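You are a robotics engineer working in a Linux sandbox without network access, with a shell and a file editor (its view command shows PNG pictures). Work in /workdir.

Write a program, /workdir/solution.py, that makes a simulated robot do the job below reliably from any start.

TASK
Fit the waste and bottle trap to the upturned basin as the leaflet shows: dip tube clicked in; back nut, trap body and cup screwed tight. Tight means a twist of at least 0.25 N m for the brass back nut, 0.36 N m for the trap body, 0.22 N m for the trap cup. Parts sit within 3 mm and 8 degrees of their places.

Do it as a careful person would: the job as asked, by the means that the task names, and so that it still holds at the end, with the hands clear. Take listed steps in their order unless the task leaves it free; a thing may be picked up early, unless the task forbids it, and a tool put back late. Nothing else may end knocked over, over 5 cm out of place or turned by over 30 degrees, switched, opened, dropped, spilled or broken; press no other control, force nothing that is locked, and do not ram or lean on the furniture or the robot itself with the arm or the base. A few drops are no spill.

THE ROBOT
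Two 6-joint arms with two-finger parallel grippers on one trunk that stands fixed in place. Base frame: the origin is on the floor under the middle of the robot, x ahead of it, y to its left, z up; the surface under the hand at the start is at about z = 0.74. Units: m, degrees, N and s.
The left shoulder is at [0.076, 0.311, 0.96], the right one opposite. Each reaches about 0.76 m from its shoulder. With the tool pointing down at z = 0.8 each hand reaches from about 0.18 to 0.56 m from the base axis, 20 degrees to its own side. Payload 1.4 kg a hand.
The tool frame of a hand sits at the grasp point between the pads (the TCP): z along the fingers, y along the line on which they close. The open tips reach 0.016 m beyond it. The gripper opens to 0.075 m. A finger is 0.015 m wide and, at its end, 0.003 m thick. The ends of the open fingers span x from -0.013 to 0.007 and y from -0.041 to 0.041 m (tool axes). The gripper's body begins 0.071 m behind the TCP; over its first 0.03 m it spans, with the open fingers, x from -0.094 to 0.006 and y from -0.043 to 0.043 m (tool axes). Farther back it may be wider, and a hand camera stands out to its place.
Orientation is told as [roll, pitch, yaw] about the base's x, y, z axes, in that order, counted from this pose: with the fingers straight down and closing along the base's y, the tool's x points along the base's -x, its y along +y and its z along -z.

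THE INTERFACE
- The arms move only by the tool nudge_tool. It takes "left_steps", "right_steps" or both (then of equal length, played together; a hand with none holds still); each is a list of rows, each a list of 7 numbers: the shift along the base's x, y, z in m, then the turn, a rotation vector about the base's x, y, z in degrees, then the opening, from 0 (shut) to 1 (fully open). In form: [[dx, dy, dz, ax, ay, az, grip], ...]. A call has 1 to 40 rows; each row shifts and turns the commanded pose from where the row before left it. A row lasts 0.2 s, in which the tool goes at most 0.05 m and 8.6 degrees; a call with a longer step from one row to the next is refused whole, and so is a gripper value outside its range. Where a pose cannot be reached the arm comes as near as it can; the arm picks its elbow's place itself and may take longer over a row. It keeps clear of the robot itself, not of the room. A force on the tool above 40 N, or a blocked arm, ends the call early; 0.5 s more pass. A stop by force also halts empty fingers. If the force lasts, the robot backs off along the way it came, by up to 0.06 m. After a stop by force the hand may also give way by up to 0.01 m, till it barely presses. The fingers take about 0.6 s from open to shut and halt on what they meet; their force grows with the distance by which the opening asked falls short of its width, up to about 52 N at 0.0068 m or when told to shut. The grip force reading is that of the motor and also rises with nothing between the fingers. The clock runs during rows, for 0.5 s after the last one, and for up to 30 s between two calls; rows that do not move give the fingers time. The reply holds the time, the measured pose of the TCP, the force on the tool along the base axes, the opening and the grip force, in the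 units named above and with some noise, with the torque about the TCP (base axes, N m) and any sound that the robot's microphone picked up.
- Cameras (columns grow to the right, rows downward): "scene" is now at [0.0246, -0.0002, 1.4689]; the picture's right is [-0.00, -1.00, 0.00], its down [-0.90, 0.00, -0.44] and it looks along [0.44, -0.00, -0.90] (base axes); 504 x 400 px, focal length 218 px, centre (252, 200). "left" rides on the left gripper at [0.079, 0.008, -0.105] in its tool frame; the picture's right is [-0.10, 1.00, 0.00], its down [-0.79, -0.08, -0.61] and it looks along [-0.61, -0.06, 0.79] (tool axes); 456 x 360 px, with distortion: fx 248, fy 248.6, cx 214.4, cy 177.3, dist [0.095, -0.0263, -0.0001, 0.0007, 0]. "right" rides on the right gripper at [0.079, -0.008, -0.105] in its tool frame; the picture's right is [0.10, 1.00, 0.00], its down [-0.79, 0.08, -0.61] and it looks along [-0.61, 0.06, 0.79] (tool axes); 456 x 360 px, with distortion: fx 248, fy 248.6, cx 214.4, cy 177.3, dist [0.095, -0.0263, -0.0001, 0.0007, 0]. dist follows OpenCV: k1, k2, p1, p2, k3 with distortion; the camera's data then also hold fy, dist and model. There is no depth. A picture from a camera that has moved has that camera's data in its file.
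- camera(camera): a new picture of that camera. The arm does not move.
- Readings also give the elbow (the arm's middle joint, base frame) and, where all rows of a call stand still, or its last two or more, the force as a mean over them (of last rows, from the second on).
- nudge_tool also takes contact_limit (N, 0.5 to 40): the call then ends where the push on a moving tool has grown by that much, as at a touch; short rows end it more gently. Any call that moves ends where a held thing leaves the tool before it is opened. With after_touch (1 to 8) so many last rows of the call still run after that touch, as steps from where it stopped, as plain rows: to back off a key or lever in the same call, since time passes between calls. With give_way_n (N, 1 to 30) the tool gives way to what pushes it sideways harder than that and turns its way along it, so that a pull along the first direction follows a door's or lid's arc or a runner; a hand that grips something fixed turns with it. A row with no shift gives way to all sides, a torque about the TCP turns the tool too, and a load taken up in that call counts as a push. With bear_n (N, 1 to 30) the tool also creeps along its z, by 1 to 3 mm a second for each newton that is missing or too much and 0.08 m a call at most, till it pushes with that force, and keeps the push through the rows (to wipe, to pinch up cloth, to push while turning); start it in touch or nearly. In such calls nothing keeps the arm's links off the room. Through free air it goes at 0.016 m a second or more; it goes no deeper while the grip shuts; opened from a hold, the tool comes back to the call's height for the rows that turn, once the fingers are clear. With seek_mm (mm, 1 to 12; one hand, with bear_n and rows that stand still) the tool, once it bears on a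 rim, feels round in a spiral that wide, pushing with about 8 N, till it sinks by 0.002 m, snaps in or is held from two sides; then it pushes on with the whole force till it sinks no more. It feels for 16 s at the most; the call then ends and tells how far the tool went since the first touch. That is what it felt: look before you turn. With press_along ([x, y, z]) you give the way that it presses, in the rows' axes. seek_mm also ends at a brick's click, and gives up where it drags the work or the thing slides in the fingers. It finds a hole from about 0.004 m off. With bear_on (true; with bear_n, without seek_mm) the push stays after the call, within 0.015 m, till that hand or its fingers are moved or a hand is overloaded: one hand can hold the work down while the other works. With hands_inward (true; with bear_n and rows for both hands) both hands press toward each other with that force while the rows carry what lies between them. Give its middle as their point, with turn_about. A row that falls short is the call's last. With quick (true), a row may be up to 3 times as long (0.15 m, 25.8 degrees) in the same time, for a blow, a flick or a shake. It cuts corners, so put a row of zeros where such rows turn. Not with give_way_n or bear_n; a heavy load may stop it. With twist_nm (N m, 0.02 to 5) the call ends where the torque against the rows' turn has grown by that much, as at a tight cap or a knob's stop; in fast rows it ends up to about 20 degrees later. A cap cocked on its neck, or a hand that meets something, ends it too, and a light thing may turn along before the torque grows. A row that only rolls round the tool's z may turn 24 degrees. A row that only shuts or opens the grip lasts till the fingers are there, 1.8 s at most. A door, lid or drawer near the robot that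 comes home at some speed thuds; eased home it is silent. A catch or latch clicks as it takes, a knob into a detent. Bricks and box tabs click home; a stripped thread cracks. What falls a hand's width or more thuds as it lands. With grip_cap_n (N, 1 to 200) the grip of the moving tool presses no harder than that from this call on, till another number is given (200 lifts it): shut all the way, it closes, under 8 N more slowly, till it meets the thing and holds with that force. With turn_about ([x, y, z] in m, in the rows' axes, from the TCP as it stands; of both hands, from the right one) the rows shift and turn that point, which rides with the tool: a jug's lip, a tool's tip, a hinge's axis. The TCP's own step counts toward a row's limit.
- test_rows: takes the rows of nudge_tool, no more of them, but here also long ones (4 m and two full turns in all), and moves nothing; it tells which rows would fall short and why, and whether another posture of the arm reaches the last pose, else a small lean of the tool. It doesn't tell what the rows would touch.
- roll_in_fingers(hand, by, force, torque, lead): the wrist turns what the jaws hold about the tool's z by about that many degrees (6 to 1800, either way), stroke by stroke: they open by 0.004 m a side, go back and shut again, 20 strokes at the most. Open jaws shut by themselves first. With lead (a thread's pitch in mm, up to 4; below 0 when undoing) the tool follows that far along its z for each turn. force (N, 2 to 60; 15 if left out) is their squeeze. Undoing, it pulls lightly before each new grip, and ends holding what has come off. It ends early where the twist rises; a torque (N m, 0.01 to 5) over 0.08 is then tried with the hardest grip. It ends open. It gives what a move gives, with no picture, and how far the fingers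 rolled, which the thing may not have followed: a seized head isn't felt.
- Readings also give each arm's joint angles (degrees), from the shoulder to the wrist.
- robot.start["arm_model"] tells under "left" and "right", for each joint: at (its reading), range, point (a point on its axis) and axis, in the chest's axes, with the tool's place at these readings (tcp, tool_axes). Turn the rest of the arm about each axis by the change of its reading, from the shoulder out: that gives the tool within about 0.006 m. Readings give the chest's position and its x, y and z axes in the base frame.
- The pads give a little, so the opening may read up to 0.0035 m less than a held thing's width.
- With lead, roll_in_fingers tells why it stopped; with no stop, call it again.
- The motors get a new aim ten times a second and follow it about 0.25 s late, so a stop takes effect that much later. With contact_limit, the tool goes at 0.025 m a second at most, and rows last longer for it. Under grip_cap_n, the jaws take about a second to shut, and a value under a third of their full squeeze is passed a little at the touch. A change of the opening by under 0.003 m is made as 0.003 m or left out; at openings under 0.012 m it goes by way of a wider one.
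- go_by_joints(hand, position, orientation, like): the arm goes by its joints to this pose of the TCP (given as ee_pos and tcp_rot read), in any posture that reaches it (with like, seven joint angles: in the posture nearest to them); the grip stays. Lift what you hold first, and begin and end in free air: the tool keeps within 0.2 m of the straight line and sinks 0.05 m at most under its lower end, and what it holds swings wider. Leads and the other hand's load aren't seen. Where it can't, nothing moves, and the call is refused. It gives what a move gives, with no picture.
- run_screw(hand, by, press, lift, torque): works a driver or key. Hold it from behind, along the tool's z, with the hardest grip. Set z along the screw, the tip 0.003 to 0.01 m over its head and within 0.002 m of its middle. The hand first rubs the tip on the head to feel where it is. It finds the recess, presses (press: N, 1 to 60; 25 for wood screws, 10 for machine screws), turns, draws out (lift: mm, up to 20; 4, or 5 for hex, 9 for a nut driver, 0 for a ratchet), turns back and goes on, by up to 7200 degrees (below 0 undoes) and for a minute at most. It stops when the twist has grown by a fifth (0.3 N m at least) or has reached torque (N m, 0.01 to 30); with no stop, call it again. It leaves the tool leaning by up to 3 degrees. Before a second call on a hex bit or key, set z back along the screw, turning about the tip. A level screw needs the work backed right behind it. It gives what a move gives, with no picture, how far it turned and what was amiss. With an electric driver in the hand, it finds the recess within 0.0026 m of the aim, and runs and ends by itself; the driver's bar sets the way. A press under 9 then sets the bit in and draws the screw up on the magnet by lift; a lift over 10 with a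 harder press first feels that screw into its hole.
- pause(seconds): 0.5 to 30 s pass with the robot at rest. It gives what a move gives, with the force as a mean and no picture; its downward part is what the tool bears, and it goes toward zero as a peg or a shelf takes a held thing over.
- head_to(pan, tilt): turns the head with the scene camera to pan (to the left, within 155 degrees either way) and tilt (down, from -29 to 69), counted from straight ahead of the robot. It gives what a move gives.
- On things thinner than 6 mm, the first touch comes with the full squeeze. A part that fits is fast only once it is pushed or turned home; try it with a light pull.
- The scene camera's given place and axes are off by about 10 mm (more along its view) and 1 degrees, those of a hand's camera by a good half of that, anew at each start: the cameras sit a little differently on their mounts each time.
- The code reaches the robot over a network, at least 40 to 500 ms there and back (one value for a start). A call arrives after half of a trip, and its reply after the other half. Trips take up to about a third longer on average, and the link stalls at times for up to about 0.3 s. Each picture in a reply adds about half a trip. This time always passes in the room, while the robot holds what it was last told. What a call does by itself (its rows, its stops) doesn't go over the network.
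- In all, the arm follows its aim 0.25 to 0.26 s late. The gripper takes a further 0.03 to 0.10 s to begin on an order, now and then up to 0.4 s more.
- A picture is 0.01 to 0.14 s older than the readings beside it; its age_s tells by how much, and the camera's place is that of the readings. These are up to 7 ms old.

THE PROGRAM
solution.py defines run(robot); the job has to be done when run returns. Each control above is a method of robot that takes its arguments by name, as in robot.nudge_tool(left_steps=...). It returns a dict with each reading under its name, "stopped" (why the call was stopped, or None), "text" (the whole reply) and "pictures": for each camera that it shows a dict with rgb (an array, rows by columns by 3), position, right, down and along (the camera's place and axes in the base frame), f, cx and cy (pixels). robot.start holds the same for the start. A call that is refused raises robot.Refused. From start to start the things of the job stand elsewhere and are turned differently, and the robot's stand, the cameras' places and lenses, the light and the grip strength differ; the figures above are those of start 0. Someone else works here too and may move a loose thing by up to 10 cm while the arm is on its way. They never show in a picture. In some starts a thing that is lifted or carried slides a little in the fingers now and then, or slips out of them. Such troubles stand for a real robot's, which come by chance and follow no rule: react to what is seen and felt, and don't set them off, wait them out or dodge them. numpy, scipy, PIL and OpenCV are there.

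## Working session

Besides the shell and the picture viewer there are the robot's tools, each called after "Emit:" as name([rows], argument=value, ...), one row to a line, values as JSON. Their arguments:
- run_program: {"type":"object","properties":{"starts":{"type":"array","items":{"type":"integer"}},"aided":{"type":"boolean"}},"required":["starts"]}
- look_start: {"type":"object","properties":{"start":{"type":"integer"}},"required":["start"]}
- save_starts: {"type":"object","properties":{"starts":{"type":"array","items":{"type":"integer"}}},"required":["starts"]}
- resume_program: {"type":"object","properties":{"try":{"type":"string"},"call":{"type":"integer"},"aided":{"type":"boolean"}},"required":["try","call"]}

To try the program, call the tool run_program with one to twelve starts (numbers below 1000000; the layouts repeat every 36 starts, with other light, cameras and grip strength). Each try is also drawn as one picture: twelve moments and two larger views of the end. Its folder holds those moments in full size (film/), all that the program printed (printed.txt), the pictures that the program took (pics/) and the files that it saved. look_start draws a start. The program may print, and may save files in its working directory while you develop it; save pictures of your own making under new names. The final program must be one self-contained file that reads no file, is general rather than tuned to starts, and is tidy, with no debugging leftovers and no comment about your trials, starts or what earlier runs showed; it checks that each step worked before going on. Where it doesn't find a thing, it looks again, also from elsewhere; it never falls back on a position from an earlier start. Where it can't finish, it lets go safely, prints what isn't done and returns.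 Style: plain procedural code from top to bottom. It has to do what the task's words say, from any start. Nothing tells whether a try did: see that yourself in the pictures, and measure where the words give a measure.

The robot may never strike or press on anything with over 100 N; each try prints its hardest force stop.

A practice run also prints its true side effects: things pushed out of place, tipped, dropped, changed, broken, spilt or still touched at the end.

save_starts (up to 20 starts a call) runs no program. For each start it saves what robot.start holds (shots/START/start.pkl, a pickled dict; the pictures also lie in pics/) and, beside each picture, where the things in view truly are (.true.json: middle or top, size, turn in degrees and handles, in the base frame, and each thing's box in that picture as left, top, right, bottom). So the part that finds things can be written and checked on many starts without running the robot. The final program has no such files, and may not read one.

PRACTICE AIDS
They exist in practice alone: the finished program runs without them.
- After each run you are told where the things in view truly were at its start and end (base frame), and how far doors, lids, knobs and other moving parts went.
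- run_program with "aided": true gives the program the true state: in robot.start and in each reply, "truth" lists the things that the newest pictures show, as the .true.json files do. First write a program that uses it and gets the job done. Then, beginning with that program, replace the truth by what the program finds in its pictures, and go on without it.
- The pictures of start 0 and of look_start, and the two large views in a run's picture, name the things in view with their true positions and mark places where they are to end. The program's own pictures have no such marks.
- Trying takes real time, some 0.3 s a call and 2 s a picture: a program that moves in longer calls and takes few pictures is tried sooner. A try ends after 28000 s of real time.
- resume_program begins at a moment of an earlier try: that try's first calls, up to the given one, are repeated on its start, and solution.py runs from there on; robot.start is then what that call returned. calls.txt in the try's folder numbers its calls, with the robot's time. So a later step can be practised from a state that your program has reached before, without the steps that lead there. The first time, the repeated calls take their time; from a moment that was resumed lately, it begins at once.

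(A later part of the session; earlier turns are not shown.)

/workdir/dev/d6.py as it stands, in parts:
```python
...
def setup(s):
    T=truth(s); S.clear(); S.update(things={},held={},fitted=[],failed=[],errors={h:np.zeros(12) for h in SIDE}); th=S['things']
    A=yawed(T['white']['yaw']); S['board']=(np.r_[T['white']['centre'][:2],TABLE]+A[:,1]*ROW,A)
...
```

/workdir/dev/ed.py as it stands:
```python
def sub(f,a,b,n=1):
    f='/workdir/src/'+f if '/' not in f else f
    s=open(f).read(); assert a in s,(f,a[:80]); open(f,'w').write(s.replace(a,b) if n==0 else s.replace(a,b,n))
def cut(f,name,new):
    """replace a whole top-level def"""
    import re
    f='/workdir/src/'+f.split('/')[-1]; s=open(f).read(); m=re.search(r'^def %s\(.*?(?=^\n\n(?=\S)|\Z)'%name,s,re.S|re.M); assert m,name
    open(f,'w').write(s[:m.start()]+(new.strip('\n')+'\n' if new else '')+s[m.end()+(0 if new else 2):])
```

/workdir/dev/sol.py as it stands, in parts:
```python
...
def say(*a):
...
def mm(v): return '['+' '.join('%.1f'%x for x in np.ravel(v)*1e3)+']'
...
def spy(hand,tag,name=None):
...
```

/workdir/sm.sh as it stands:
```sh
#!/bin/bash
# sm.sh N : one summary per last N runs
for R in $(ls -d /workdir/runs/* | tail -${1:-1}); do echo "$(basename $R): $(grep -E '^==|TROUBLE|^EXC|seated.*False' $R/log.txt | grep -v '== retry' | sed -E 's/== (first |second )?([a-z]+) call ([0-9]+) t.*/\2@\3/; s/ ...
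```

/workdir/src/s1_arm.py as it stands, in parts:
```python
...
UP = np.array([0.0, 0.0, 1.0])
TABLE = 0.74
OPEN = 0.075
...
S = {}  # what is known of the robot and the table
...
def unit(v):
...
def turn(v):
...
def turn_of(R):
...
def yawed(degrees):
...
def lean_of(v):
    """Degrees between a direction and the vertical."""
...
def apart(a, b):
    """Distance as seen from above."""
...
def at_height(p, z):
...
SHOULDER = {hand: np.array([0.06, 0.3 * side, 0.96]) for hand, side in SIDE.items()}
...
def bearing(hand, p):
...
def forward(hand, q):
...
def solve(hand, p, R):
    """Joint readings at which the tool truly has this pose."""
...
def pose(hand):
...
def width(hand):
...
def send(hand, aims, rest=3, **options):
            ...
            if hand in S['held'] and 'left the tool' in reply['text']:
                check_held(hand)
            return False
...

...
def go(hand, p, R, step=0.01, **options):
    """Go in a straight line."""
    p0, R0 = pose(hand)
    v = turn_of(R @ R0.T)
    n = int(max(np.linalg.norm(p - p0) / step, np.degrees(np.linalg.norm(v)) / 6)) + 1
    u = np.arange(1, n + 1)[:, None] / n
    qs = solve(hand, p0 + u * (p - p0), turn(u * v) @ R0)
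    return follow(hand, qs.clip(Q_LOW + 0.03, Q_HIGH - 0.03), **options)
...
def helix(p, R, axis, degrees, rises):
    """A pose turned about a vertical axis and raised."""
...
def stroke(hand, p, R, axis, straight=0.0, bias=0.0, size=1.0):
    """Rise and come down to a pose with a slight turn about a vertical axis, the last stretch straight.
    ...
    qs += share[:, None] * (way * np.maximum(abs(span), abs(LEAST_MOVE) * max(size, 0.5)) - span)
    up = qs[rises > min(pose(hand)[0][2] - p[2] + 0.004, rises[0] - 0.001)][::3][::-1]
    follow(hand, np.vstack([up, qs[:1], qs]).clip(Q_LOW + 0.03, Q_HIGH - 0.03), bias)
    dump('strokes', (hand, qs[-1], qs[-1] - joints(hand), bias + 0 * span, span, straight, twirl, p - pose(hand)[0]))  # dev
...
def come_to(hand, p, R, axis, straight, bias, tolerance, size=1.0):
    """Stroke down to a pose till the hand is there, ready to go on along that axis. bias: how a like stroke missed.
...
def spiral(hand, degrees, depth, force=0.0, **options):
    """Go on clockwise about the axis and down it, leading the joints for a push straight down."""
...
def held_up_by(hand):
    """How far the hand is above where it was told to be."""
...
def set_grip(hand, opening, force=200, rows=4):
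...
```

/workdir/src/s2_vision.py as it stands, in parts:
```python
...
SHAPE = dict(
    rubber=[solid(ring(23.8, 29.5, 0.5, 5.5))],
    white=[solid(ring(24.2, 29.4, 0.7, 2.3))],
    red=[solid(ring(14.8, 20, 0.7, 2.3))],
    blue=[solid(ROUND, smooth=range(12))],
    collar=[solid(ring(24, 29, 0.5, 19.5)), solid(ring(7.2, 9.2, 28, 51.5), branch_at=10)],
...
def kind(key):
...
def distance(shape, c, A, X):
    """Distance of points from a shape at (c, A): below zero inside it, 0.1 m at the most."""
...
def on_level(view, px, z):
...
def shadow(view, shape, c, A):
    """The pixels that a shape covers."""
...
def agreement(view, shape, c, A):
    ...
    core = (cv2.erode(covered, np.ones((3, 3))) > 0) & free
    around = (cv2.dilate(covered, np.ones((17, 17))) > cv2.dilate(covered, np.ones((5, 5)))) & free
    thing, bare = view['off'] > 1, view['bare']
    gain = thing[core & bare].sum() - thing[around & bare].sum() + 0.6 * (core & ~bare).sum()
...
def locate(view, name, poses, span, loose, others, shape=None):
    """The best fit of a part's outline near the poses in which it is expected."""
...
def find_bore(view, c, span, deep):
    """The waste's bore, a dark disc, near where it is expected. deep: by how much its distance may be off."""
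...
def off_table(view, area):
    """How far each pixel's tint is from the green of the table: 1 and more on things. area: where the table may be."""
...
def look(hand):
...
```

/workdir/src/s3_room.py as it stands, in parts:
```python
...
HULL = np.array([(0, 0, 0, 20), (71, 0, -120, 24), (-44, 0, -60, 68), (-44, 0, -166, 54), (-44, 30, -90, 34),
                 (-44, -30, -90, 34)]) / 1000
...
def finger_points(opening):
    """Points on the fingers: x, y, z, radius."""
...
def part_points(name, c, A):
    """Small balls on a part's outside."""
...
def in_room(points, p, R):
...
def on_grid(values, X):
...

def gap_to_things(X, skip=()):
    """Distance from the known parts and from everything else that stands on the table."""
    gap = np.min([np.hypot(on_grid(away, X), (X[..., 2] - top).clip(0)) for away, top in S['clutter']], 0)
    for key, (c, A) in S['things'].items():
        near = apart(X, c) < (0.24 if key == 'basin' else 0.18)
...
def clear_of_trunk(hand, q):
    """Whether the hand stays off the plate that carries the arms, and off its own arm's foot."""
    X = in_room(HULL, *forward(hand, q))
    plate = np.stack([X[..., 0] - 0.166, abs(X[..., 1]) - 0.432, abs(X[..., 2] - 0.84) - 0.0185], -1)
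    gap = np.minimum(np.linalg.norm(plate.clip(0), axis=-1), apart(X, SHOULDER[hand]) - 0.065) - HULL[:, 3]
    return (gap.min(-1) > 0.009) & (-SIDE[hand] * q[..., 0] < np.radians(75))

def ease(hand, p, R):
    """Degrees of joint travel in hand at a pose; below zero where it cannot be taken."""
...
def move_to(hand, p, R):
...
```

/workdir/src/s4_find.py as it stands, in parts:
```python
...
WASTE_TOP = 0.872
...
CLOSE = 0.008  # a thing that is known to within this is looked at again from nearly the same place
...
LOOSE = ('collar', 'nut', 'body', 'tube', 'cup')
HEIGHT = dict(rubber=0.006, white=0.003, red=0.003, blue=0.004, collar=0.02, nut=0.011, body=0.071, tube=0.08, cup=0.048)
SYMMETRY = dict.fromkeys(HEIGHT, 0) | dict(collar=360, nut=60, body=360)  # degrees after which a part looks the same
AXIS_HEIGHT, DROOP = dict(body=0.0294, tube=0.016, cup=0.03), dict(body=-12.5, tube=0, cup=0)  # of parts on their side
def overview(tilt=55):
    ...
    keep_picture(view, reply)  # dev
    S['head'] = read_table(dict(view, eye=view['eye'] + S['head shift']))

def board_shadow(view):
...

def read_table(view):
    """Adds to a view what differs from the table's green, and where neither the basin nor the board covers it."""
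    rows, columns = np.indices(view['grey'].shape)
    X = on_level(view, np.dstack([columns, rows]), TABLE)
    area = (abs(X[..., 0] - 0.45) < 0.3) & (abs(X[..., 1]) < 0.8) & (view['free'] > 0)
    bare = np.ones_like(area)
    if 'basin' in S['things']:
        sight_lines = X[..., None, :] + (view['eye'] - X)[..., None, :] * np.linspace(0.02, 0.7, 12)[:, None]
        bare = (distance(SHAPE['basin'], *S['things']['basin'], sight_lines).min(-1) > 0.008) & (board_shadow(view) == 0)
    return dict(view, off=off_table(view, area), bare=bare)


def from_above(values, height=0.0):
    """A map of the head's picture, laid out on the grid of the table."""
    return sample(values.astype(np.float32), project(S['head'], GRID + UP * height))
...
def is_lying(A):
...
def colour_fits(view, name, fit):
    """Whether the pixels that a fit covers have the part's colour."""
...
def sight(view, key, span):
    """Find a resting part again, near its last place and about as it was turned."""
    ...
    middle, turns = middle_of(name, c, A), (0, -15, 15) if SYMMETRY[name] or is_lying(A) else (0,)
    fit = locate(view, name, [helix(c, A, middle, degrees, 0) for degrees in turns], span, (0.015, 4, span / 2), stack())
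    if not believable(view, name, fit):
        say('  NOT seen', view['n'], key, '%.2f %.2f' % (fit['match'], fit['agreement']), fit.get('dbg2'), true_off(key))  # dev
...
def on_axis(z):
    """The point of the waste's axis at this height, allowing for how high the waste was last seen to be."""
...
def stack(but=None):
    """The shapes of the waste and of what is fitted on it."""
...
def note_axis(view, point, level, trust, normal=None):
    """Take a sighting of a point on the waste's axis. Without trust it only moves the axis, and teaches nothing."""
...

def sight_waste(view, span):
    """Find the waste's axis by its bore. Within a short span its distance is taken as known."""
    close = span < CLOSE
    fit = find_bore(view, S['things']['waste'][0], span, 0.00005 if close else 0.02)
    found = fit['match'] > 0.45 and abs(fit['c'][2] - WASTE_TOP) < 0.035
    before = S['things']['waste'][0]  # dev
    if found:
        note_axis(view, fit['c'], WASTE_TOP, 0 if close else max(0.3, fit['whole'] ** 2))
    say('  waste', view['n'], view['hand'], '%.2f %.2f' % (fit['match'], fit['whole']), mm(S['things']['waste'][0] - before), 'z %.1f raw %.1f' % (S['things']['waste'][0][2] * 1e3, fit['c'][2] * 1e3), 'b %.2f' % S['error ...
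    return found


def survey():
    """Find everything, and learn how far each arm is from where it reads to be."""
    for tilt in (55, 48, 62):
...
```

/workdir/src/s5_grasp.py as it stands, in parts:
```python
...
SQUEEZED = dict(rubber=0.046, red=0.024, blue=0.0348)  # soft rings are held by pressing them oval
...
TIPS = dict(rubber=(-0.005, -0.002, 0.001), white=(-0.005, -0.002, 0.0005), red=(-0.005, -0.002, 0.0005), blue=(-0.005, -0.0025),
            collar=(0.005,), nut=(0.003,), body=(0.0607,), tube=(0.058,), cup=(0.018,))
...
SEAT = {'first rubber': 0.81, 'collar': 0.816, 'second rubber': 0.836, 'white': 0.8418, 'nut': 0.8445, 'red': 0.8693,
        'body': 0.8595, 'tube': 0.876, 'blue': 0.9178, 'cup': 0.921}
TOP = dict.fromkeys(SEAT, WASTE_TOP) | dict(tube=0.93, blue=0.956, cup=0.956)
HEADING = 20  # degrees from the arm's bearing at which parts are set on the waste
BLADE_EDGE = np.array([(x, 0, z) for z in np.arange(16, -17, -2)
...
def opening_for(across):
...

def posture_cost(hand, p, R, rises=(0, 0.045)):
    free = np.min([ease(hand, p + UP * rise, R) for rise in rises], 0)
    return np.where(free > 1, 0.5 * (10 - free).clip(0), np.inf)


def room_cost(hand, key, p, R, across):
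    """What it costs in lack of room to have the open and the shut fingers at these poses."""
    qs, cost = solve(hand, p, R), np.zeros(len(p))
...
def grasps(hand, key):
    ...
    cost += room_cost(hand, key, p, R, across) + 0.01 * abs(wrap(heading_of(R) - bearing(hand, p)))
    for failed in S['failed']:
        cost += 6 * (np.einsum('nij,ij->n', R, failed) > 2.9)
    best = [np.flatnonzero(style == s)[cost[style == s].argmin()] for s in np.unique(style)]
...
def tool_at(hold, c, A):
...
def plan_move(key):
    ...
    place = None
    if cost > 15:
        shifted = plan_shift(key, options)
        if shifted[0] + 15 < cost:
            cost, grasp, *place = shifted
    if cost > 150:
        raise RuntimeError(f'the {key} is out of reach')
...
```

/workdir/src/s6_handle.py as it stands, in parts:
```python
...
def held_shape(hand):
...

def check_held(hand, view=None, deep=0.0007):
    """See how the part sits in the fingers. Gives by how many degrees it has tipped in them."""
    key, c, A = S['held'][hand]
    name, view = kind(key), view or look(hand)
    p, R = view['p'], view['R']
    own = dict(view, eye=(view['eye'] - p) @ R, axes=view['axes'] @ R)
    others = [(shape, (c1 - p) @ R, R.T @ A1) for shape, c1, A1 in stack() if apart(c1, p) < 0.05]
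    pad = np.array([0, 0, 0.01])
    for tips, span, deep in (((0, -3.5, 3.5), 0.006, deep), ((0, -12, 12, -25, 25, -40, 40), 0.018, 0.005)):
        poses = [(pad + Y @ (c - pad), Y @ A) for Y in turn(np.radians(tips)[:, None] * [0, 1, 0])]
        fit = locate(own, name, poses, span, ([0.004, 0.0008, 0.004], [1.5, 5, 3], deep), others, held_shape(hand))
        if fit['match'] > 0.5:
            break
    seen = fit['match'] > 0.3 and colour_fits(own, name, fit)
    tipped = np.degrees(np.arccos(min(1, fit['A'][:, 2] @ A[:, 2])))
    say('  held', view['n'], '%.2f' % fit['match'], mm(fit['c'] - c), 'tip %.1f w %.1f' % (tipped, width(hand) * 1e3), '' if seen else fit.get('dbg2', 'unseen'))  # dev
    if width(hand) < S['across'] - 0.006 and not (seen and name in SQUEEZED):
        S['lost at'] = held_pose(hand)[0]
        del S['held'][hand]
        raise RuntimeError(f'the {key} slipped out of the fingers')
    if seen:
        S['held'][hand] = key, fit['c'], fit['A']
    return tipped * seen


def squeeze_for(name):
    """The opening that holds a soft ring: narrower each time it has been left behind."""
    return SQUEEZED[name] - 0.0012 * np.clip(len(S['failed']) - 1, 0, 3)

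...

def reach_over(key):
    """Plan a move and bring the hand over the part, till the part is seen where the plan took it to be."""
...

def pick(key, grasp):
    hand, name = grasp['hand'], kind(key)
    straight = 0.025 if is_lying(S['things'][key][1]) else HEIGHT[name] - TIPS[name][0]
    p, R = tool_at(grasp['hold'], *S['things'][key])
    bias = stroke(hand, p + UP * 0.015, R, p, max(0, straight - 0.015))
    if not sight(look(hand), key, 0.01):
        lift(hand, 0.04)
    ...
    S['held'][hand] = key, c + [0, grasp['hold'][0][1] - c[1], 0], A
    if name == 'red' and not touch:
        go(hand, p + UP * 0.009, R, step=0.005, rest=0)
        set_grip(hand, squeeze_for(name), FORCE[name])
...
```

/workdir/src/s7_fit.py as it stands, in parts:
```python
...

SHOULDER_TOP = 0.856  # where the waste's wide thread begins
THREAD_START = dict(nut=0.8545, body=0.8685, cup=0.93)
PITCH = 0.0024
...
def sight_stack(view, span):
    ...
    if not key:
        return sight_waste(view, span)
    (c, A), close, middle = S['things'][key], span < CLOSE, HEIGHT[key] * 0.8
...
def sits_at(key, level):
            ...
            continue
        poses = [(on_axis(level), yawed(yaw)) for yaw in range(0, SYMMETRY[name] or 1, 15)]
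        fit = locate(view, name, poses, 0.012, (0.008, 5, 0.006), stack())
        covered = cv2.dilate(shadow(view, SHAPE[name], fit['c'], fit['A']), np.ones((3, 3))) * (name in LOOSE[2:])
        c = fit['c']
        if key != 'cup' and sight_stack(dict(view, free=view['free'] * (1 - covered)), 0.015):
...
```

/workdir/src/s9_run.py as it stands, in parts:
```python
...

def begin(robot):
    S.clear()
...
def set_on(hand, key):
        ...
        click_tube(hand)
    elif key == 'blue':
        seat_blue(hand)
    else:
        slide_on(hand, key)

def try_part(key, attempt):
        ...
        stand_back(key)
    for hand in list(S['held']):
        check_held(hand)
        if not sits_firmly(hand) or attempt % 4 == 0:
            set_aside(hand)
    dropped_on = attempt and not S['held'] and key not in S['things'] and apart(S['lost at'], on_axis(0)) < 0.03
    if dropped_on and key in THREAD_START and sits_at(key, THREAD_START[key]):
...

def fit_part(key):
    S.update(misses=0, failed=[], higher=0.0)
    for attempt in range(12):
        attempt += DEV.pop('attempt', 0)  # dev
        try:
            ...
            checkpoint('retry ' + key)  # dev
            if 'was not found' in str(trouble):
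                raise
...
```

View /workdir/dev/z.png

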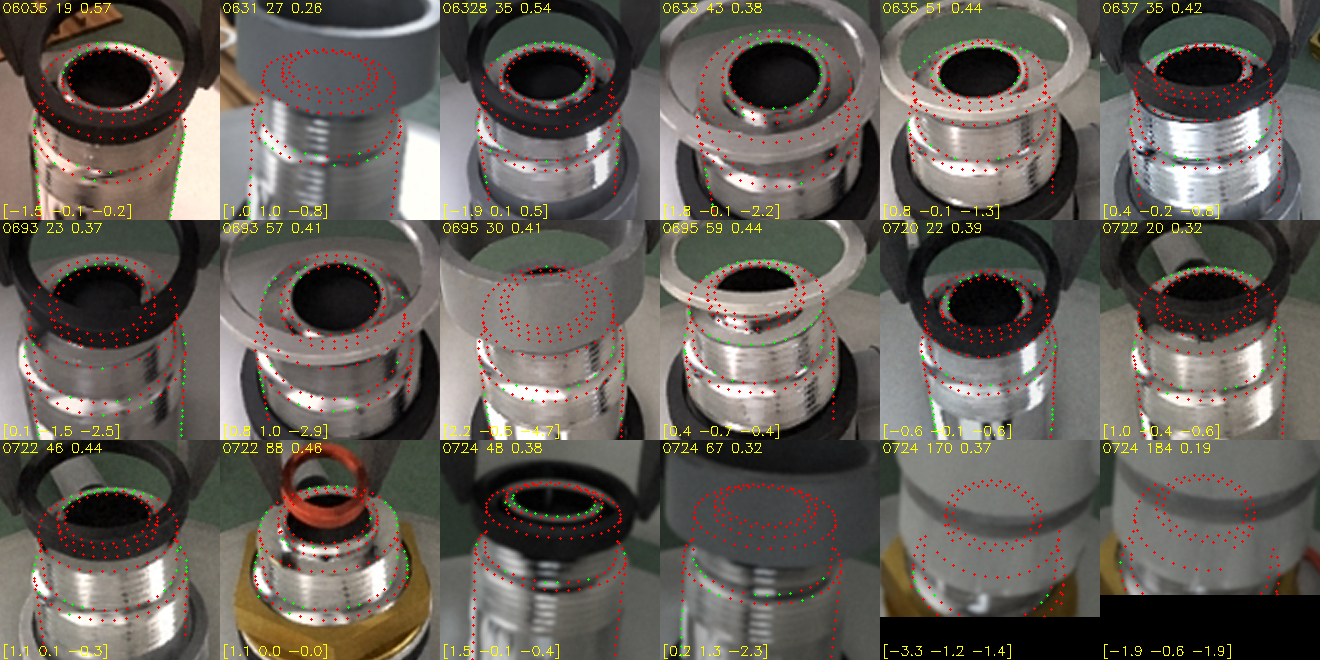

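```bash
cd /workdir
python3 - <<'E'
import sys; sys.path.insert(0,'dev')
from ed import *
# --- agreement
sub('s2_vision.py',"""    around = (cv2.dilate(covered, np.ones((17, 17))) > cv2.dilate(covered, np.ones((5, 5)))) & free
""","""    whole = cv2.fillConvexPoly(covered.copy(), cv2.convexHull(cv2.findNonZero(covered)), 1) if covered.any() else covered
    around = (cv2.dilate(whole, np.ones((17, 17))) > cv2.dilate(whole, np.ones((5, 5)))) & free
""")
# --- plate
sub('s3_room.py','''def gap_to_things(X, skip=()):
    """Distance from the known parts and from everything else that stands on the table."""
    gap = np.min([np.hypot(on_grid(away, X), (X[..., 2] - top).clip(0)) for away, top in S['clutter']], 0)
''','''def gap_to_plate(X):
    """Distance from the plate that carries the arms."""
    return np.linalg.norm(np.stack([X[..., 0] - 0.166, abs(X[..., 1]) - 0.432, abs(X[..., 2] - 0.84) - 0.0185], -1).clip(0), axis=-1)


def gap_to_things(X, skip=()):
    """Distance from the known parts, from everything else that stands on the table, and from the plate."""
    gap = np.min([gap_to_plate(X), *[np.hypot(on_grid(away, X), (X[..., 2] - top).clip(0)) for away, top in S['clutter']]], 0)
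''')
sub('s3_room.py','''    """Whether the hand stays off the plate that carries the arms, and off its own arm's foot."""
    X = in_room(HULL, *forward(hand, q))
    plate = np.stack([X[..., 0] - 0.166, abs(X[..., 1]) - 0.432, abs(X[..., 2] - 0.84) - 0.0185], -1)
    gap = np.minimum(np.linalg.norm(plate.clip(0), axis=-1), apart(X, SHOULDER[hand]) - 0.065) - HULL[:, 3]
''','''    """Whether the robot, going by its readings, finds the hand clear of the plate and of its own arm's foot."""
    X = in_room(HULL, *forward(hand, q))
    gap = np.minimum(gap_to_plate(X), apart(X, SHOULDER[hand]) - 0.065) - HULL[:, 3]
''')
cut('s4_find.py','read_table','''
def read_table(view):
    """Adds to a view what differs from the table's green, and where the bare table should be seen."""
    rows, columns = np.indices(view['grey'].shape)
    X = on_level(view, np.dstack([columns, rows]), TABLE)
    past_plate = gap_to_plate(X + (view['eye'] - X) * np.clip((0.857 - TABLE) / (view['eye'][2] - TABLE), 0, 1)) > 0.006
    free = view['free'] * past_plate
    area = (abs(X[..., 0] - 0.45) < 0.3) & (abs(X[..., 1]) < 0.8) & (free > 0)
    bare = on_grid(S['edge'], X) > 0 if 'edge' in S else np.ones_like(area)
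    if 'basin' in S['things']:
        sight_lines = X[..., None, :] + (view['eye'] - X)[..., None, :] * np.linspace(0.02, 0.7, 12)[:, None]
        bare &= (distance(SHAPE['basin'], *S['things']['basin'], sight_lines).min(-1) > 0.008) & (board_shadow(view) == 0)
    return dict(view, off=off_table(view, area), bare=bare, free=free)
''')
sub('s4_find.py','''    fit = locate(view, name, [helix(c, A, middle, degrees, 0) for degrees in turns], span, (0.015, 4, span / 2), stack())
''','''    poses = [helix(c, A, middle, degrees, 0) for degrees in turns]
    fit = locate(view, name, poses, span, (0.015, 4, span / 2), stack())
    if fit['match'] < 0.55 and span < 0.03:
        wide = locate(view, name, poses, 0.03, (0.015, 4, 0.015), stack())
        fit = wide if wide['match'] > fit['match'] + 0.08 else fit
''')
cut('s4_find.py','sight_waste','''
def sight_waste(view, span):
    """Find the waste's axis by its bore. Within a short span its distance is taken as known, and its outline will do."""
    close, (c, A) = span < CLOSE, S['things']['waste']
    fit = find_bore(view, c, span, 0.00005 if close else 0.02)
    found = fit['match'] > 0.45 and abs(fit['c'][2] - WASTE_TOP) < 0.035
    if close and not found:
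        fit = dict(locate(view, 'waste', [(c, A)], span, ([0.005, 0.005, 0.0015], 0.7, 0.0007), stack('waste')), whole=0)
        found = fit['match'] > 0.3
    if found:
        note_axis(view, fit['c'], WASTE_TOP, 0 if close else max(0.3, fit['whole'] ** 2))
    say('  waste', view['n'], view['hand'], '%.2f %.2f' % (fit['match'], fit['whole']), mm(S['things']['waste'][0] - c), 'z %.1f raw %.1f' % (S['things']['waste'][0][2] * 1e3, fit['c'][2] * 1e3), 'b %.2f' % S['errors'][view['hand']][12])  # dev
    return found
''')
# --- stretch
cut('s5_grasp.py','posture_cost','''
def posture_cost(hand, p, R, rises=(0, 0.045)):
    """Grows near the joints' limits, and as the arm is stretched: it then has little reach left, and feels forces badly."""
    free = np.min([ease(hand, p + UP * rise, R) for rise in rises], 0)
    elbow = np.degrees(np.min([solve(hand, p + UP * rise, R)[..., 2] for rise in rises], 0))
    return np.where(free > 1, 0.5 * (10 - free).clip(0) + ((55 - elbow).clip(0) / 6) ** 2, np.inf)
''')
sub('s5_grasp.py','''    for failed in S['failed']:
''','''    eye = p + R @ S['mount'][hand][0] + UP * 0.045
    cost += 8 * (gap_to_plate(eye[:, None] + (c - eye)[:, None] * np.linspace(0, 0.6, 13)[:, None]).min(1) < 0.008)
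    for failed in S['failed']:
''')
sub('s5_grasp.py',"if cost > 150:","if cost > 250:")
# --- stroke: rise before going across
sub('s1_arm.py','''    up = qs[rises > min(pose(hand)[0][2] - p[2] + 0.004, rises[0] - 0.001)][::3][::-1]
''','''    p0, R0 = pose(hand)
    up = qs[rises > min(p0[2] - p[2] + 0.004, rises[0] - 0.001)][::3][::-1]
    if apart(p0, p) > 0.012 and p0[2] < p[2] + rises[0]:
        up = solve(hand, at_height(p0, p[2] + rises[0]), R0)[None]
''')
# --- handling
cut('s6_handle.py','check_held','''
def check_held(hand, view=None, deep=0.0007):
    """See how the part sits in the fingers. Gives by how many degrees it has tipped in them."""
    key, c, A = S['held'][hand]
    name, view = kind(key), view or look(hand)
    p, R = view['p'], view['R']
    own = dict(view, eye=(view['eye'] - p) @ R, axes=view['axes'] @ R)
    others = [(shape, (c1 - p) @ R, R.T @ A1) for shape, c1, A1 in stack() if apart(c1, p) < 0.05]
    pad, fit = np.array([0, 0, 0.01]), dict(match=0, c=c, A=A)
    for tips, span, deep in (((0, -3.5, 3.5), 0.006, deep), ((-8, 8, -16, 16), 0.006, 0.0015),
                             ((0, -12, 12, -25, 25, -40, 40), 0.018, 0.005)):
        poses = [(pad + Y @ (c - pad), Y @ A) for Y in turn(np.radians(tips)[:, None] * [0, 1, 0])]
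        new = locate(own, name, poses, span, ([0.004, 0.0008, 0.004], [1.5, 5, 3], deep), others, held_shape(hand))
        if new['match'] > fit['match'] + 0.02 and abs(new['c'][1] - c[1]) < (0.008 if name in DROOP else 0.004):
            fit = new
        if fit['match'] > 0.5:
            break
    seen = fit['match'] > 0.3 and colour_fits(own, name, fit)
    tipped = np.degrees(np.arccos(min(1, fit['A'][:, 2] @ A[:, 2])))
    say('  held', view['n'], '%.2f' % fit['match'], mm(fit['c'] - c), 'tip %.1f w %.1f' % (tipped, width(hand) * 1e3), '' if seen else fit.get('dbg2', 'unseen'))  # dev
    if width(hand) < S['across'] - 0.006 and not (seen and name in SQUEEZED):
        S['lost at'] = held_pose(hand)[0]
        del S['held'][hand]
        raise RuntimeError(f'the {key} slipped out of the fingers')
    if seen:
        S['held'][hand] = key, fit['c'], fit['A']
    return tipped * seen
''')
cut('s6_handle.py','reach_over','''
def reach_down(key, grasp):
    """How far the open fingers reach below the top of a part that they are about to grasp."""
    fingers = in_room(finger_points(opening_for(grasp['across'])), *tool_at(grasp['hold'], *S['things'][key]))
    return part_points(kind(key), *S['things'][key])[:, 2].max() - fingers[:, 2].min()


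def reach_over(key):
    """Plan a move and bring the hand over the part, till the part is seen where the plan took it to be."""
    for _ in range(6):
        if key not in S['things']:
            find_again(key, S['lost at'])
        grasp, place = plan_move(key)
        hand, (c, A) = grasp['hand'], grasp['part']
        S['things'][key], S['visit'] = (c, A), S['visit'] + 1
        S['grip'][hand] = opening_for(grasp['across']) / OPEN
        p, R = tool_at(grasp['hold'], c, A)
        planned = posture_cost(hand, p, R)
        hover = p + at_height(unit(at_height(R[:, 0], 0)) * np.array([0.025, 0.012, 0])[:, None], max(0.045, reach_down(key, grasp) + 0.03))
        free = np.minimum(ease(hand, hover, np.tile(R, (3, 1, 1))) / 3, gap_to_plate(hover + R @ S['mount'][hand][0]) / 0.06)
        move_to(hand, hover[free.clip(None, 1).argmax()], R)
        if not sight(look(hand), key, 0.03):
            S['lost at'] = S['things'].pop(key)[0]
        elif (apart(S['things'][key][0], c) < 0.012 and np.linalg.norm(turn_of(S['things'][key][1] @ A.T)) < 0.2
              and posture_cost(hand, *tool_at(grasp['hold'], *S['things'][key])) < planned + 6):
            return grasp, place
    raise RuntimeError(f'the {key} does not stay where it is seen')
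''')
sub('s6_handle.py','''    hand, name = grasp['hand'], kind(key)
    straight = 0.025 if is_lying(S['things'][key][1]) else HEIGHT[name] - TIPS[name][0]
    p, R = tool_at(grasp['hold'], *S['things'][key])
    bias = stroke(hand, p + UP * 0.015, R, p, max(0, straight - 0.015))
''','''    hand, name, straight = grasp['hand'], kind(key), reach_down(key, grasp)
    p, R = tool_at(grasp['hold'], *S['things'][key])
    bias = stroke(hand, p + UP * max(0.015, straight + 0.005), R, p, np.clip(straight - 0.015, 0, 0.012))
''')
sub('s6_handle.py','''    if name == 'red' and not touch:
''','''    if is_threaded(hand):
        S['line'].update(axis=held_pose(hand)[0])
        return
    if name == 'red' and not touch:
''')
sub('s6_handle.py','''def check_held(''','''def is_threaded(hand):
    """Whether a ring is held that is already round the stack."""
    key, c = S['held'][hand][0], held_pose(hand)[0]
    return key in STEP and width(hand) > 0.054 and apart(c, on_axis(0)) < 0.015 and c[2] < on_axis(TOP[key] - 0.004)[2]


def check_held(''')
sub('s5_grasp.py','''HEADING = 20''','''STEP = dict.fromkeys(list(SEAT)[:4], 0.856) | dict(blue=0.93)  # where the stack widens to a ring's own size
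HEADING = 20''')
# --- fitting
sub('s7_fit.py',"SHOULDER_TOP = 0.856  # where the waste's wide thread begins\n","")
cut('s7_fit.py','slide_on','''
def passes_step(hand, key):
    """Carry a ring down over the step in the stack. Where it does not go, it is taken back up to where it was."""
    depth = (S['line']['axis'] - on_axis(max(STEP[key] - 0.009, SEAT[key] + 0.002)))[2] - S['line'].get('down', 0)
    spiral(hand, 12, depth)
    spy(hand, 'step %.1f' % (held_up_by(hand) * 1e3))  # dev
    held_up = held_up_by(hand)
    if check_held(hand) < 10 and held_up < 0.004 and lean_of(held_pose(hand)[1][:, 2]) < 10:
        return True
    spiral(hand, -12, -depth)
    return False


def ease_over(hand, key):
    """Work a ring over the step with short strokes: taken off the stack again, a soft one would fall out of the fingers."""
    heading = bearing(hand, on_axis(0)) + HEADING
    for _ in range(12):
        look_closely(hand)
        insist_on_grasp(hand)
        height = STEP[key] + np.clip(tips_below(hand) + 0.001, 0.005, 0.008)
        come_to(hand, *over_axis(hand, heading, height, 0.001 * (key == 'blue')), 0, S['line']['bias'], 0.0008, 0.2)
        spy(hand, 'lined')  # dev
        if passes_step(hand, key):
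            return
        S['misses'] += 1
    raise RuntimeError(f'the {key} does not go down')


def slide_on(hand, key):
    """Washers, the collar and the blue ring are carried all the way down: dropped, they would jam."""
    name, fresh = kind(key), not is_threaded(hand)
    if fresh:
        heading, under = aim(hand), tips_below(hand)
        line_up(hand, heading, TOP[key] + under + 0.004)
        (round_out if name in SQUEEZED else lower)(hand, under + (0.018 if name == 'blue' else 0.013))
    if name == 'blue':
        set_grip(hand, SQUEEZED[name], 45)
    if name == 'blue' or not (fresh and passes_step(hand, key)):
        ease_over(hand, key)
    spiral(hand, 10, max(0, held_pose(hand)[0][2] - tips_below(hand) - on_axis(SEAT[key] + 0.001)[2]))
    spy(hand, 'down')  # dev
    let_go(hand, 0.07)
''')
cut('s7_fit.py','seat_blue','')
sub('s7_fit.py',"""(S['line']['axis'] - on_axis(max(STEP[key] - 0.009, SEAT[key] + 0.002)))[2] - S['line'].get('down', 0)""","""held_pose(hand)[0][2] - held_up_by(hand) - on_axis(max(STEP[key] - 0.009, SEAT[key] + 0.002))[2]""")
sub('s7_fit.py','''        poses = [(on_axis(level), yawed(yaw)) for yaw in range(0, SYMMETRY[name] or 1, 15)]
        fit = locate(view, name, poses, 0.012, (0.008, 5, 0.006), stack())
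        covered = cv2.dilate(shadow(view, SHAPE[name], fit['c'], fit['A']), np.ones((3, 3))) * (name in LOOSE[2:])
''','''        view, poses = without_load(view), [(on_axis(level), yawed(yaw)) for yaw in range(0, SYMMETRY[name] or 1, 15)]
        fit = locate(view, name, poses, 0.012, (0.008, 5, 0.006), stack(key))
        covered = cv2.dilate(shadow(view, SHAPE[name], fit['c'], fit['A']), np.ones((3, 3))) * (name in ('body', 'tube'))
''')
sub('s9_run.py','''    elif key == 'blue':
        seat_blue(hand)
''','')
sub('s9_run.py','''    for hand in list(S['held']):
        check_held(hand)
        if not sits_firmly(hand) or attempt % 4 == 0:
            set_aside(hand)
''','''    knocked = attempt and key in LIES_UNDER and not S['foot'] and not sits_at(LIES_UNDER[key], SEAT[LIES_UNDER[key]])
    for hand in list(S['held']):
        check_held(hand)
        if knocked or not sits_firmly(hand) or attempt % 4 == 0:
            set_aside(hand)
    if knocked:
        refit(LIES_UNDER[key])
''')
sub('s9_run.py','''def begin(''','''LIES_UNDER = dict(body='red', cup='blue')  # a ring that a miss with the next part may knock off its seat


def begin(''')
sub('s9_run.py','''def fit_part(key):
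    S.update(misses=0, failed=[], higher=0.0)
    for attempt in range(12):
''','''def refit(key):
    lost_at, S['lost at'] = S['lost at'], S['things'].pop(key)[0]
    S['fitted'].remove(key)
    fit_part(key, 1)
    S['lost at'] = lost_at


def fit_part(key, first=0):
    S.update(misses=0, failed=[], higher=0.0)
    for attempt in range(first, 12):
''')
sub('s9_run.py',"            if 'was not found' in str(trouble):","            if str(trouble).endswith(('was not found', 'could not be fitted')):")
E
sed -i "s/S.clear(); S.update(things={}/S.clear(); S.update(mount={h:(np.array([0.079,0,-0.105]),None) for h in SIDE},things={}/" dev/d6.py
./mk.sh; cd dev; (python3 d6.py 0 2 4 6 8 10 11 13 > /tmp/a1 &  python3 d6.py 17 21 23 24 26 31 33 34 > /tmp/a2; wait); cat /tmp/a1 /tmp/a2 | sed 's/fir:/ /; s/sec://; s/whi://'
```

```text
0  L1@15 col:R1@25 L0@15 L0@15 nut:R4@-35^L0@15 red:L3@15 bod:R4@40^R2@30 tub:R6@-40^L2@30 blu:L1@20 cup:R5@35 7s
2  L3@30 col:R54@56 L3@30 L3@30 nut:R1@25 red:L7@30 bod:R20@-46^R3@30 tub:R57@46^R6@40 blu:L7@40 cup:R6@40 5s
4  R9@40 col:R8@40 L9@-25^R9@40 L8@-25^R9@40 nut:R10@45 red:R17@50 bod:R27@40~R13@40^R12@50 tub:L18@40^R17@56 blu:L15@-30^R15@50 cup:R16@53 10s
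6  L0@15 col:L0@15 L0@15 L0@15 nut:L4@35 red:L4@15 bod:R9@38^L0@20 tub:R4@40^L2@30 blu:L1@20 cup:L5@35 5s
8  L1@20 col:R2@30 L0@20 L1@20 nut:R1@-20^R0@15 red:L3@20 bod:R30@-12~R2@40^R0@20 tub:R4@-40^R2@30 blu:L3@30 cup:R1@25 5s
10  L0@15 col:R7@-15^R0@15 L1@15 L0@15 nut:R16@0 red:L2@15 bod:R6@32^R0@15 tub:R2@40^R1@25 blu:L2@20 cup:R0@20 6s
11  L1@15 col:R0@15 L0@15 L0@15 nut:R1@-20^R0@15 red:L4@15 bod:R2@-40^R0@20 tub:R4@40^R2@30 blu:L1@15 cup:R2@30 5s
13  L1@15 col:R45@56 L0@15 L0@15 nut:R4@35 red:L3@15 bod:R27@40~R5@40^L1@20 tub:R5@-40^L3@30 blu:L2@25 cup:R12@50 4s
17  L1@20 col:L6@40 L1@20 L1@20 nut:R16@50 red:L2@20 bod:R27@52^L1@25 tub:R6@-32^L4@35 blu:L3@30 cup:R6@56^L4@35 7s
21  L0@15 col:L1@15 L0@15 L0@15 nut:R7@40 red:L2@15 bod:R46@52~R3@-30^L1@25 tub:R7@40^L4@35 blu:L2@25 cup:R14@53 7s
23  L4@30 col:R31@56 L4@30 L4@30 nut:R5@35 red:L7@30 bod:L29@0~R9@58^L6@40 tub:R14@-40^L12@45 blu:L9@40 cup:R35@56 6s
24  L0@15 col:R0@20 L0@15 L0@15 nut:R0@20 red:L2@15 bod:R33@41~R4@-30^R1@25 tub:R6@40^R4@35 blu:L1@20 cup:R4@35 5s
26  L1@20 col:R3@30 L1@20 L1@20 nut:R2@30 red:L4@20 bod:R6@40^R4@35 tub:R11@51^L6@40 blu:L4@30 cup:R7@40 4s
31  L0@15 col:R11@30 L1@15 L0@15 nut:R9@45 red:L3@15 bod:R28@-40~R4@40^L0@15 tub:R3@-40^L1@25 blu:L1@20 cup:R9@45 5s
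33  L1@15 col:L0@15 L0@15 L0@15 nut:R4@30 red:L4@15 bod:L15@32^L0@15 tub:R6@32^L1@25 blu:L1@20 cup:R9@45 5s
34  L1@20 col:R5@35 L1@20 L1@20 nut:R1@15 red:L3@20 bod:R3@-32^R0@15 tub:R3@-30^R1@25 blu:L4@30 cup:R1@20 5s
```

```bash
cd /workdir; python3 - <<'E'
import sys; sys.path.insert(0,'dev')
from ed import *
cut('s7_fit.py','passes_step','''
def passes_step(hand, key):
    """Carry a ring down over the step in the stack. Where it does not go, it is taken back up to where it was."""
    depth = held_pose(hand)[0][2] - held_up_by(hand) - on_axis(STEP[key] - 0.01)[2]
    spiral(hand, 12, depth)
    spy(hand, 'step %.1f' % (held_up_by(hand) * 1e3))  # dev
    if held_up_by(hand) < 0.004 and check_held(hand) < 10 and lean_of(held_pose(hand)[1][:, 2]) < 10:
        return True
    spiral(hand, -12, -depth)
    return False
''')
sub('s7_fit.py','''    spiral(hand, 10, max(0, held_pose(hand)[0][2] - tips_below(hand) - on_axis(SEAT[key] + 0.001)[2]))
''','''    rest = held_pose(hand)[0][2] - tips_below(hand) - on_axis(SEAT[key] + 0.001)[2]
    if rest > 0.001:
        spiral(hand, 10, rest)
''')
sub('s6_handle.py','''    if is_threaded(hand):
        S['line'].update(axis=held_pose(hand)[0])
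        return
''','''    if stay and is_threaded(hand):
        return
''')
sub('s6_handle.py','def pick(key, grasp):','def pick(key, grasp, stay):\n    """Grasp a part and lift it; with stay, a ring that hangs on the stack is kept there."""')
sub('s6_handle.py','pick(key, grasp)\n','pick(key, grasp, not place)\n')
sub('s5_grasp.py','''    if cost > 15:
''','''    if cost > 15 and not (kind(key) in ('rubber', 'blue') and apart(S['things'][key][0], on_axis(0)) < 0.02):
''')
E
./mk.sh
```

```text
(no output)
```

Emit:
run_program(starts=[6,2,0,4], aided=true)

```text
start 6: the program ran to its end; ended at 2588 s after 901 calls; force stops 0; side effects: none; picture: runs/073_start6/film.png
truly, at the start (base frame, m): upturned steel basin middle [0.48, 0.14, 0.806], turned -90.0 degrees; thick rubber washer middle [0.38, 0.56, 0.757], turned -95.0 degrees; grey overflow collar middle [0.351, -0.111, 0.75], turned 96.0 degrees; thick rubber washer middle [0.365, 0.381, 0.757], turned -95.0 degrees; white plastic washer middle [0.373, 0.47, 0.755], turned -95.0 degrees; blue sealing ring middle [0.469, 0.512, 0.756], turned -95.0 degrees; brass back nut middle [0.285, -0.263, 0.745], turned -91.0 degrees; trap body middle [0.613, -0.094, 0.766], turned -144.0 degrees; grey dip tube middle [0.421, -0.046, 0.756], turned -7.0 degrees; trap cup middle [0.462, -0.157, 0.764], turned 136.0 degrees; blue taped plastic pipe middle [0.418, -0.465, 0.792], turned -90.0 degrees; red taped copper pipe middle [0.418, -0.515, 0.792], turned -90.0 degrees; long copper pipe middle [0.482, -0.465, 0.804], turned -90.0 degrees; long plastic pipe middle [0.482, -0.515, 0.804], turned -90.0 degrees; grey blanking plug middle [0.418, -0.565, 0.769], turned -90.0 degrees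; pipe stand middle [0.45, -0.54, 0.753], turned -90.0 degrees
truly, at the end (base frame, m): upturned steel basin middle [0.48, 0.14, 0.806], turned -90.0 degrees; trap body middle [0.487, 0.153, 0.895], turned 62.0 degrees; grey dip tube middle [0.33, -0.02, 0.756], turned 44.0 degrees; trap cup middle [0.462, -0.157, 0.764], turned 136.0 degrees; red taped copper pipe middle [0.418, -0.515, 0.792], turned -90.0 degrees; blue taped plastic pipe middle [0.418, -0.465, 0.792], turned -90.0 degrees; grey blanking plug middle [0.418, -0.565, 0.769], turned -90.0 degrees; long plastic pipe middle [0.482, -0.515, 0.804], turned -90.0 degrees; long copper pipe middle [0.482, -0.465, 0.804], turned -90.0 degrees; pipe stand middle [0.45, -0.54, 0.753], turned -90.0 degrees; red taped plastic pipe middle [0.482, -0.565, 0.786], turned -90.0 degrees

start 2: the program ran to its end; ended at 2426 s after 830 calls; force stops 1, the hardest at 40 N; side effects: none; picture: runs/073_start2/film.png
truly, at the start (base frame, m): upturned steel basin middle [0.48, -0.015, 0.806], turned -5.0 degrees; thick rubber washer middle [0.465, 0.395, 0.757], turned -65.0 degrees; grey overflow collar middle [0.761, -0.215, 0.75], turned 129.0 degrees; thick rubber washer middle [0.54, 0.231, 0.757], turned -65.0 degrees; white plastic washer middle [0.502, 0.313, 0.755], turned -65.0 degrees; blue sealing ring middle [0.565, 0.397, 0.756], turned -65.0 degrees; brass back nut middle [0.443, -0.452, 0.745], turned 179.0 degrees; trap body middle [0.536, -0.242, 0.766], turned 36.0 degrees; grey dip tube middle [0.696, -0.076, 0.756], turned -94.0 degrees; trap cup middle [0.548, -0.47, 0.764], turned -141.0 degrees; blue taped plastic pipe middle [0.518, -0.615, 0.792],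 turned -90.0 degrees; washer board middle [0.544, 0.332, 0.747], turned -65.0 degrees; long copper pipe middle [0.582, -0.615, 0.804], turned -90.0 degrees; long plastic pipe middle [0.582, -0.665, 0.804], turned -90.0 degrees; pipe stand middle [0.55, -0.69, 0.753], turned -90.0 degrees
truly, at the end (base frame, m): upturned steel basin middle [0.477, -0.017, 0.806], turned -7.0 degrees; thick rubber washer middle [0.477, -0.016, 0.839], turned -76.0 degrees; grey overflow collar middle [0.468, -0.011, 0.826], turned 151.0 degrees; thick rubber washer middle [0.478, -0.016, 0.813], turned -76.0 degrees; white plastic washer middle [0.478, -0.017, 0.843], turned -80.0 degrees; small red washer middle [0.477, -0.017, 0.87], turned -90.0 degrees; brass back nut middle [0.477, -0.017, 0.85], turned 6.0 degrees; trap body middle [0.473, -0.03, 0.895], turned -109.0 degrees; grey dip tube middle [0.698, -0.089, 0.756], turned -101.0 degrees; trap leaflet middle [0.838, 0.188, 0.873], turned -97.0 degrees

start 0: the program ran to its end; ended at 3221 s after 1166 calls; force stops 0; side effects: none; picture: runs/073_start0/film.png
truly, at the start (base frame, m): upturned steel basin middle [0.422, 0.043, 0.806], turned -89.0 degrees; thick rubber washer middle [0.347, 0.449, 0.757], turned -87.0 degrees; grey overflow collar middle [0.349, -0.194, 0.75], turned 37.0 degrees; thick rubber washer middle [0.356, 0.269, 0.757], turned -87.0 degrees; white plastic washer middle [0.351, 0.359, 0.755], turned -87.0 degrees; small red washer middle [0.446, 0.313, 0.755], turned -87.0 degrees; blue sealing ring middle [0.441, 0.413, 0.756], turned -87.0 degrees; brass back nut middle [0.208, -0.005, 0.745], turned -32.0 degrees; trap body middle [0.466, -0.178,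 0.766], turned -84.0 degrees; grey dip tube middle [0.359, -0.393, 0.756], turned -20.0 degrees; trap cup middle [0.473, -0.427, 0.764], turned -47.0 degrees; washer board middle [0.397, 0.361, 0.747], turned -87.0 degrees
truly, at the end (base frame, m): upturned steel basin middle [0.414, 0.04, 0.806], turned -91.0 degrees; grey overflow collar middle [0.421, 0.048, 0.826], turned 46.0 degrees; blue sealing ring middle [0.418, 0.033, 0.941], turned -155.0 degrees; brass back nut middle [0.414, 0.04, 0.85], turned 132.0 degrees; trap body middle [0.428, 0.04, 0.895], turned 0.0 degrees; grey dip tube middle [0.414, 0.04, 0.917], turned -21.0 degrees; trap cup middle [0.473, -0.427, 0.764], turned -47.0 degrees; long copper pipe middle [0.432, -0.565, 0.804], turned -90.0 degrees; long plastic pipe middle [0.432, -0.615, 0.804], turned -90.0 degrees; blue taped plastic pipe middle [0.368, -0.565, 0.792], turned -90.0 degrees; pipe stand middle [0.4, -0.64, 0.753], turned -90.0 degrees; pipe set leaflet middle [0.689, -0.62, 0.873], turned -90.0 degrees; washer board middle [0.396, 0.366, 0.747], turned -93.0 degrees

start 4: the program ran to its end; ended at 1511 s after 527 calls; force stops 0; side effects: none; picture: runs/073_start4/film.png
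truly, at the start (base frame, m): upturned steel basin middle [0.62, -0.152, 0.806], turned -14.0 degrees; thick rubber washer middle [0.351, 0.461, 0.757], turned -115.0 degrees; grey overflow collar middle [0.351, -0.443, 0.75], turned 47.0 degrees; thick rubber washer middle [0.273, 0.298, 0.757], turned -115.0 degrees; white plastic washer middle [0.312, 0.38, 0.755], turned -115.0 degrees; small red washer middle [0.373, 0.295, 0.755], turned -115.0 degrees; blue sealing ring middle [0.416, 0.385, 0.756], turned -115.0 degrees; brass back nut middle [0.257, -0.334, 0.745], turned 80.0 degrees; trap body middle [0.506, -0.396, 0.766], turned 105.0 degrees; grey dip tube middle [0.372, -0.111, 0.756], turned 60.0 degrees; trap cup middle [0.234, -0.114, 0.764], turned 76.0 degrees; washer board middle [0.353, 0.36, 0.747], turned -115.0 degrees; blue taped plastic pipe middle [0.368, -0.565, 0.792], turned -90.0 degrees; long copper pipe middle [0.432, -0.565, 0.804], turned -90.0 degrees; trap leaflet middle [0.646, 0.316, 0.873], turned -89.0 degrees; red taped copper pipe middle [0.368, -0.615, 0.792], turned -90.0 degrees
truly, at the end (base frame, m): upturned steel basin middle [0.619, -0.153, 0.806], turned -14.0 degrees; thick rubber washer middle [0.618, -0.153, 0.839], turned 91.0 degrees; grey overflow collar middle [0.627, -0.146, 0.826], turned 39.0 degrees; thick rubber washer middle [0.618, -0.154, 0.813], turned -173.0 degrees; small red washer middle [0.373, 0.295, 0.755], turned -115.0 degrees; blue sealing ring middle [0.416, 0.385, 0.756], turned -115.0 degrees; brass back nut middle [0.257, -0.334, 0.745], turned 80.0 degrees; trap body middle [0.512, -0.39, 0.766], turned 92.0 degrees; grey dip tube middle [0.372, -0.111, 0.756], turned 60.0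 degrees; trap cup middle [0.234, -0.114, 0.764], turned 76.0 degrees; blue taped plastic pipe middle [0.368, -0.565, 0.792], turned -90.0 degrees; long plastic pipe middle [0.432, -0.615, 0.804], turned -90.0 degrees; red taped copper pipe middle [0.368, -0.615, 0.792], turned -90.0 degrees; pipe stand middle [0.4, -0.64, 0.753], turned -90.0 degrees; red taped plastic pipe middle [0.432, -0.665, 0.786], turned -90.0 degrees; pipe set leaflet middle [0.689, -0.62, 0.873], turned -90.0 degrees
```

```bash
cd /workdir; ./sm.sh 4
```

```text
073_start0: rubber@33 collar@67 rubber@93 white@124 nut@148 2x<nut slipped out of the fingers> 3x<unseated> red@391 <red slipped out of the fingers> 3x<unseated> <red slipped out of the fingers> body@543 tube@714 8x<tube does not go down> blue@967 <blue slipped out of the fingers> <blue does not go down> <blue did not go over> <blue slipped out of the fingers> 3x<unseated> <blue slipped out of the fingers> 3x<unseated> <blue was not found> EXC RuntimeError('the blue was not found') fit_part:2178 try_part:2156 take:1666 reach_o
073_start2: rubber@31 collar@61 rubber@87 white@117 nut@143 <nut slipped out of the fingers> red@349 3x<red slipped out of the fingers> body@453 tube@650 12x<hand does not get down to the tube> EXC RuntimeError('the tube could not be fitted') fit_part:2187 
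073_start4: rubber@32 <first rubber slipped out of the fingers> 3x<unseated> collar@110 rubber@144 white@195 <waste does not stay where it is seen> <white slipped out of the fingers> 10x<white does not stay where it is seen> EXC RuntimeError('the white could not be fitted') fit_part:2187 
073_start6: rubber@31 collar@63 rubber@100 <second rubber did not go over> white@148 nut@174 <hand does not get down to the nut> red@392 body@446 tube@639 2x<tube does not go down> 2x<waste does not stay where it is seen> 4x<tube does not go down> 4x<tube is no longer under the hand> EXC RuntimeError('the tube could not be fitted') fit_part:2187 
```

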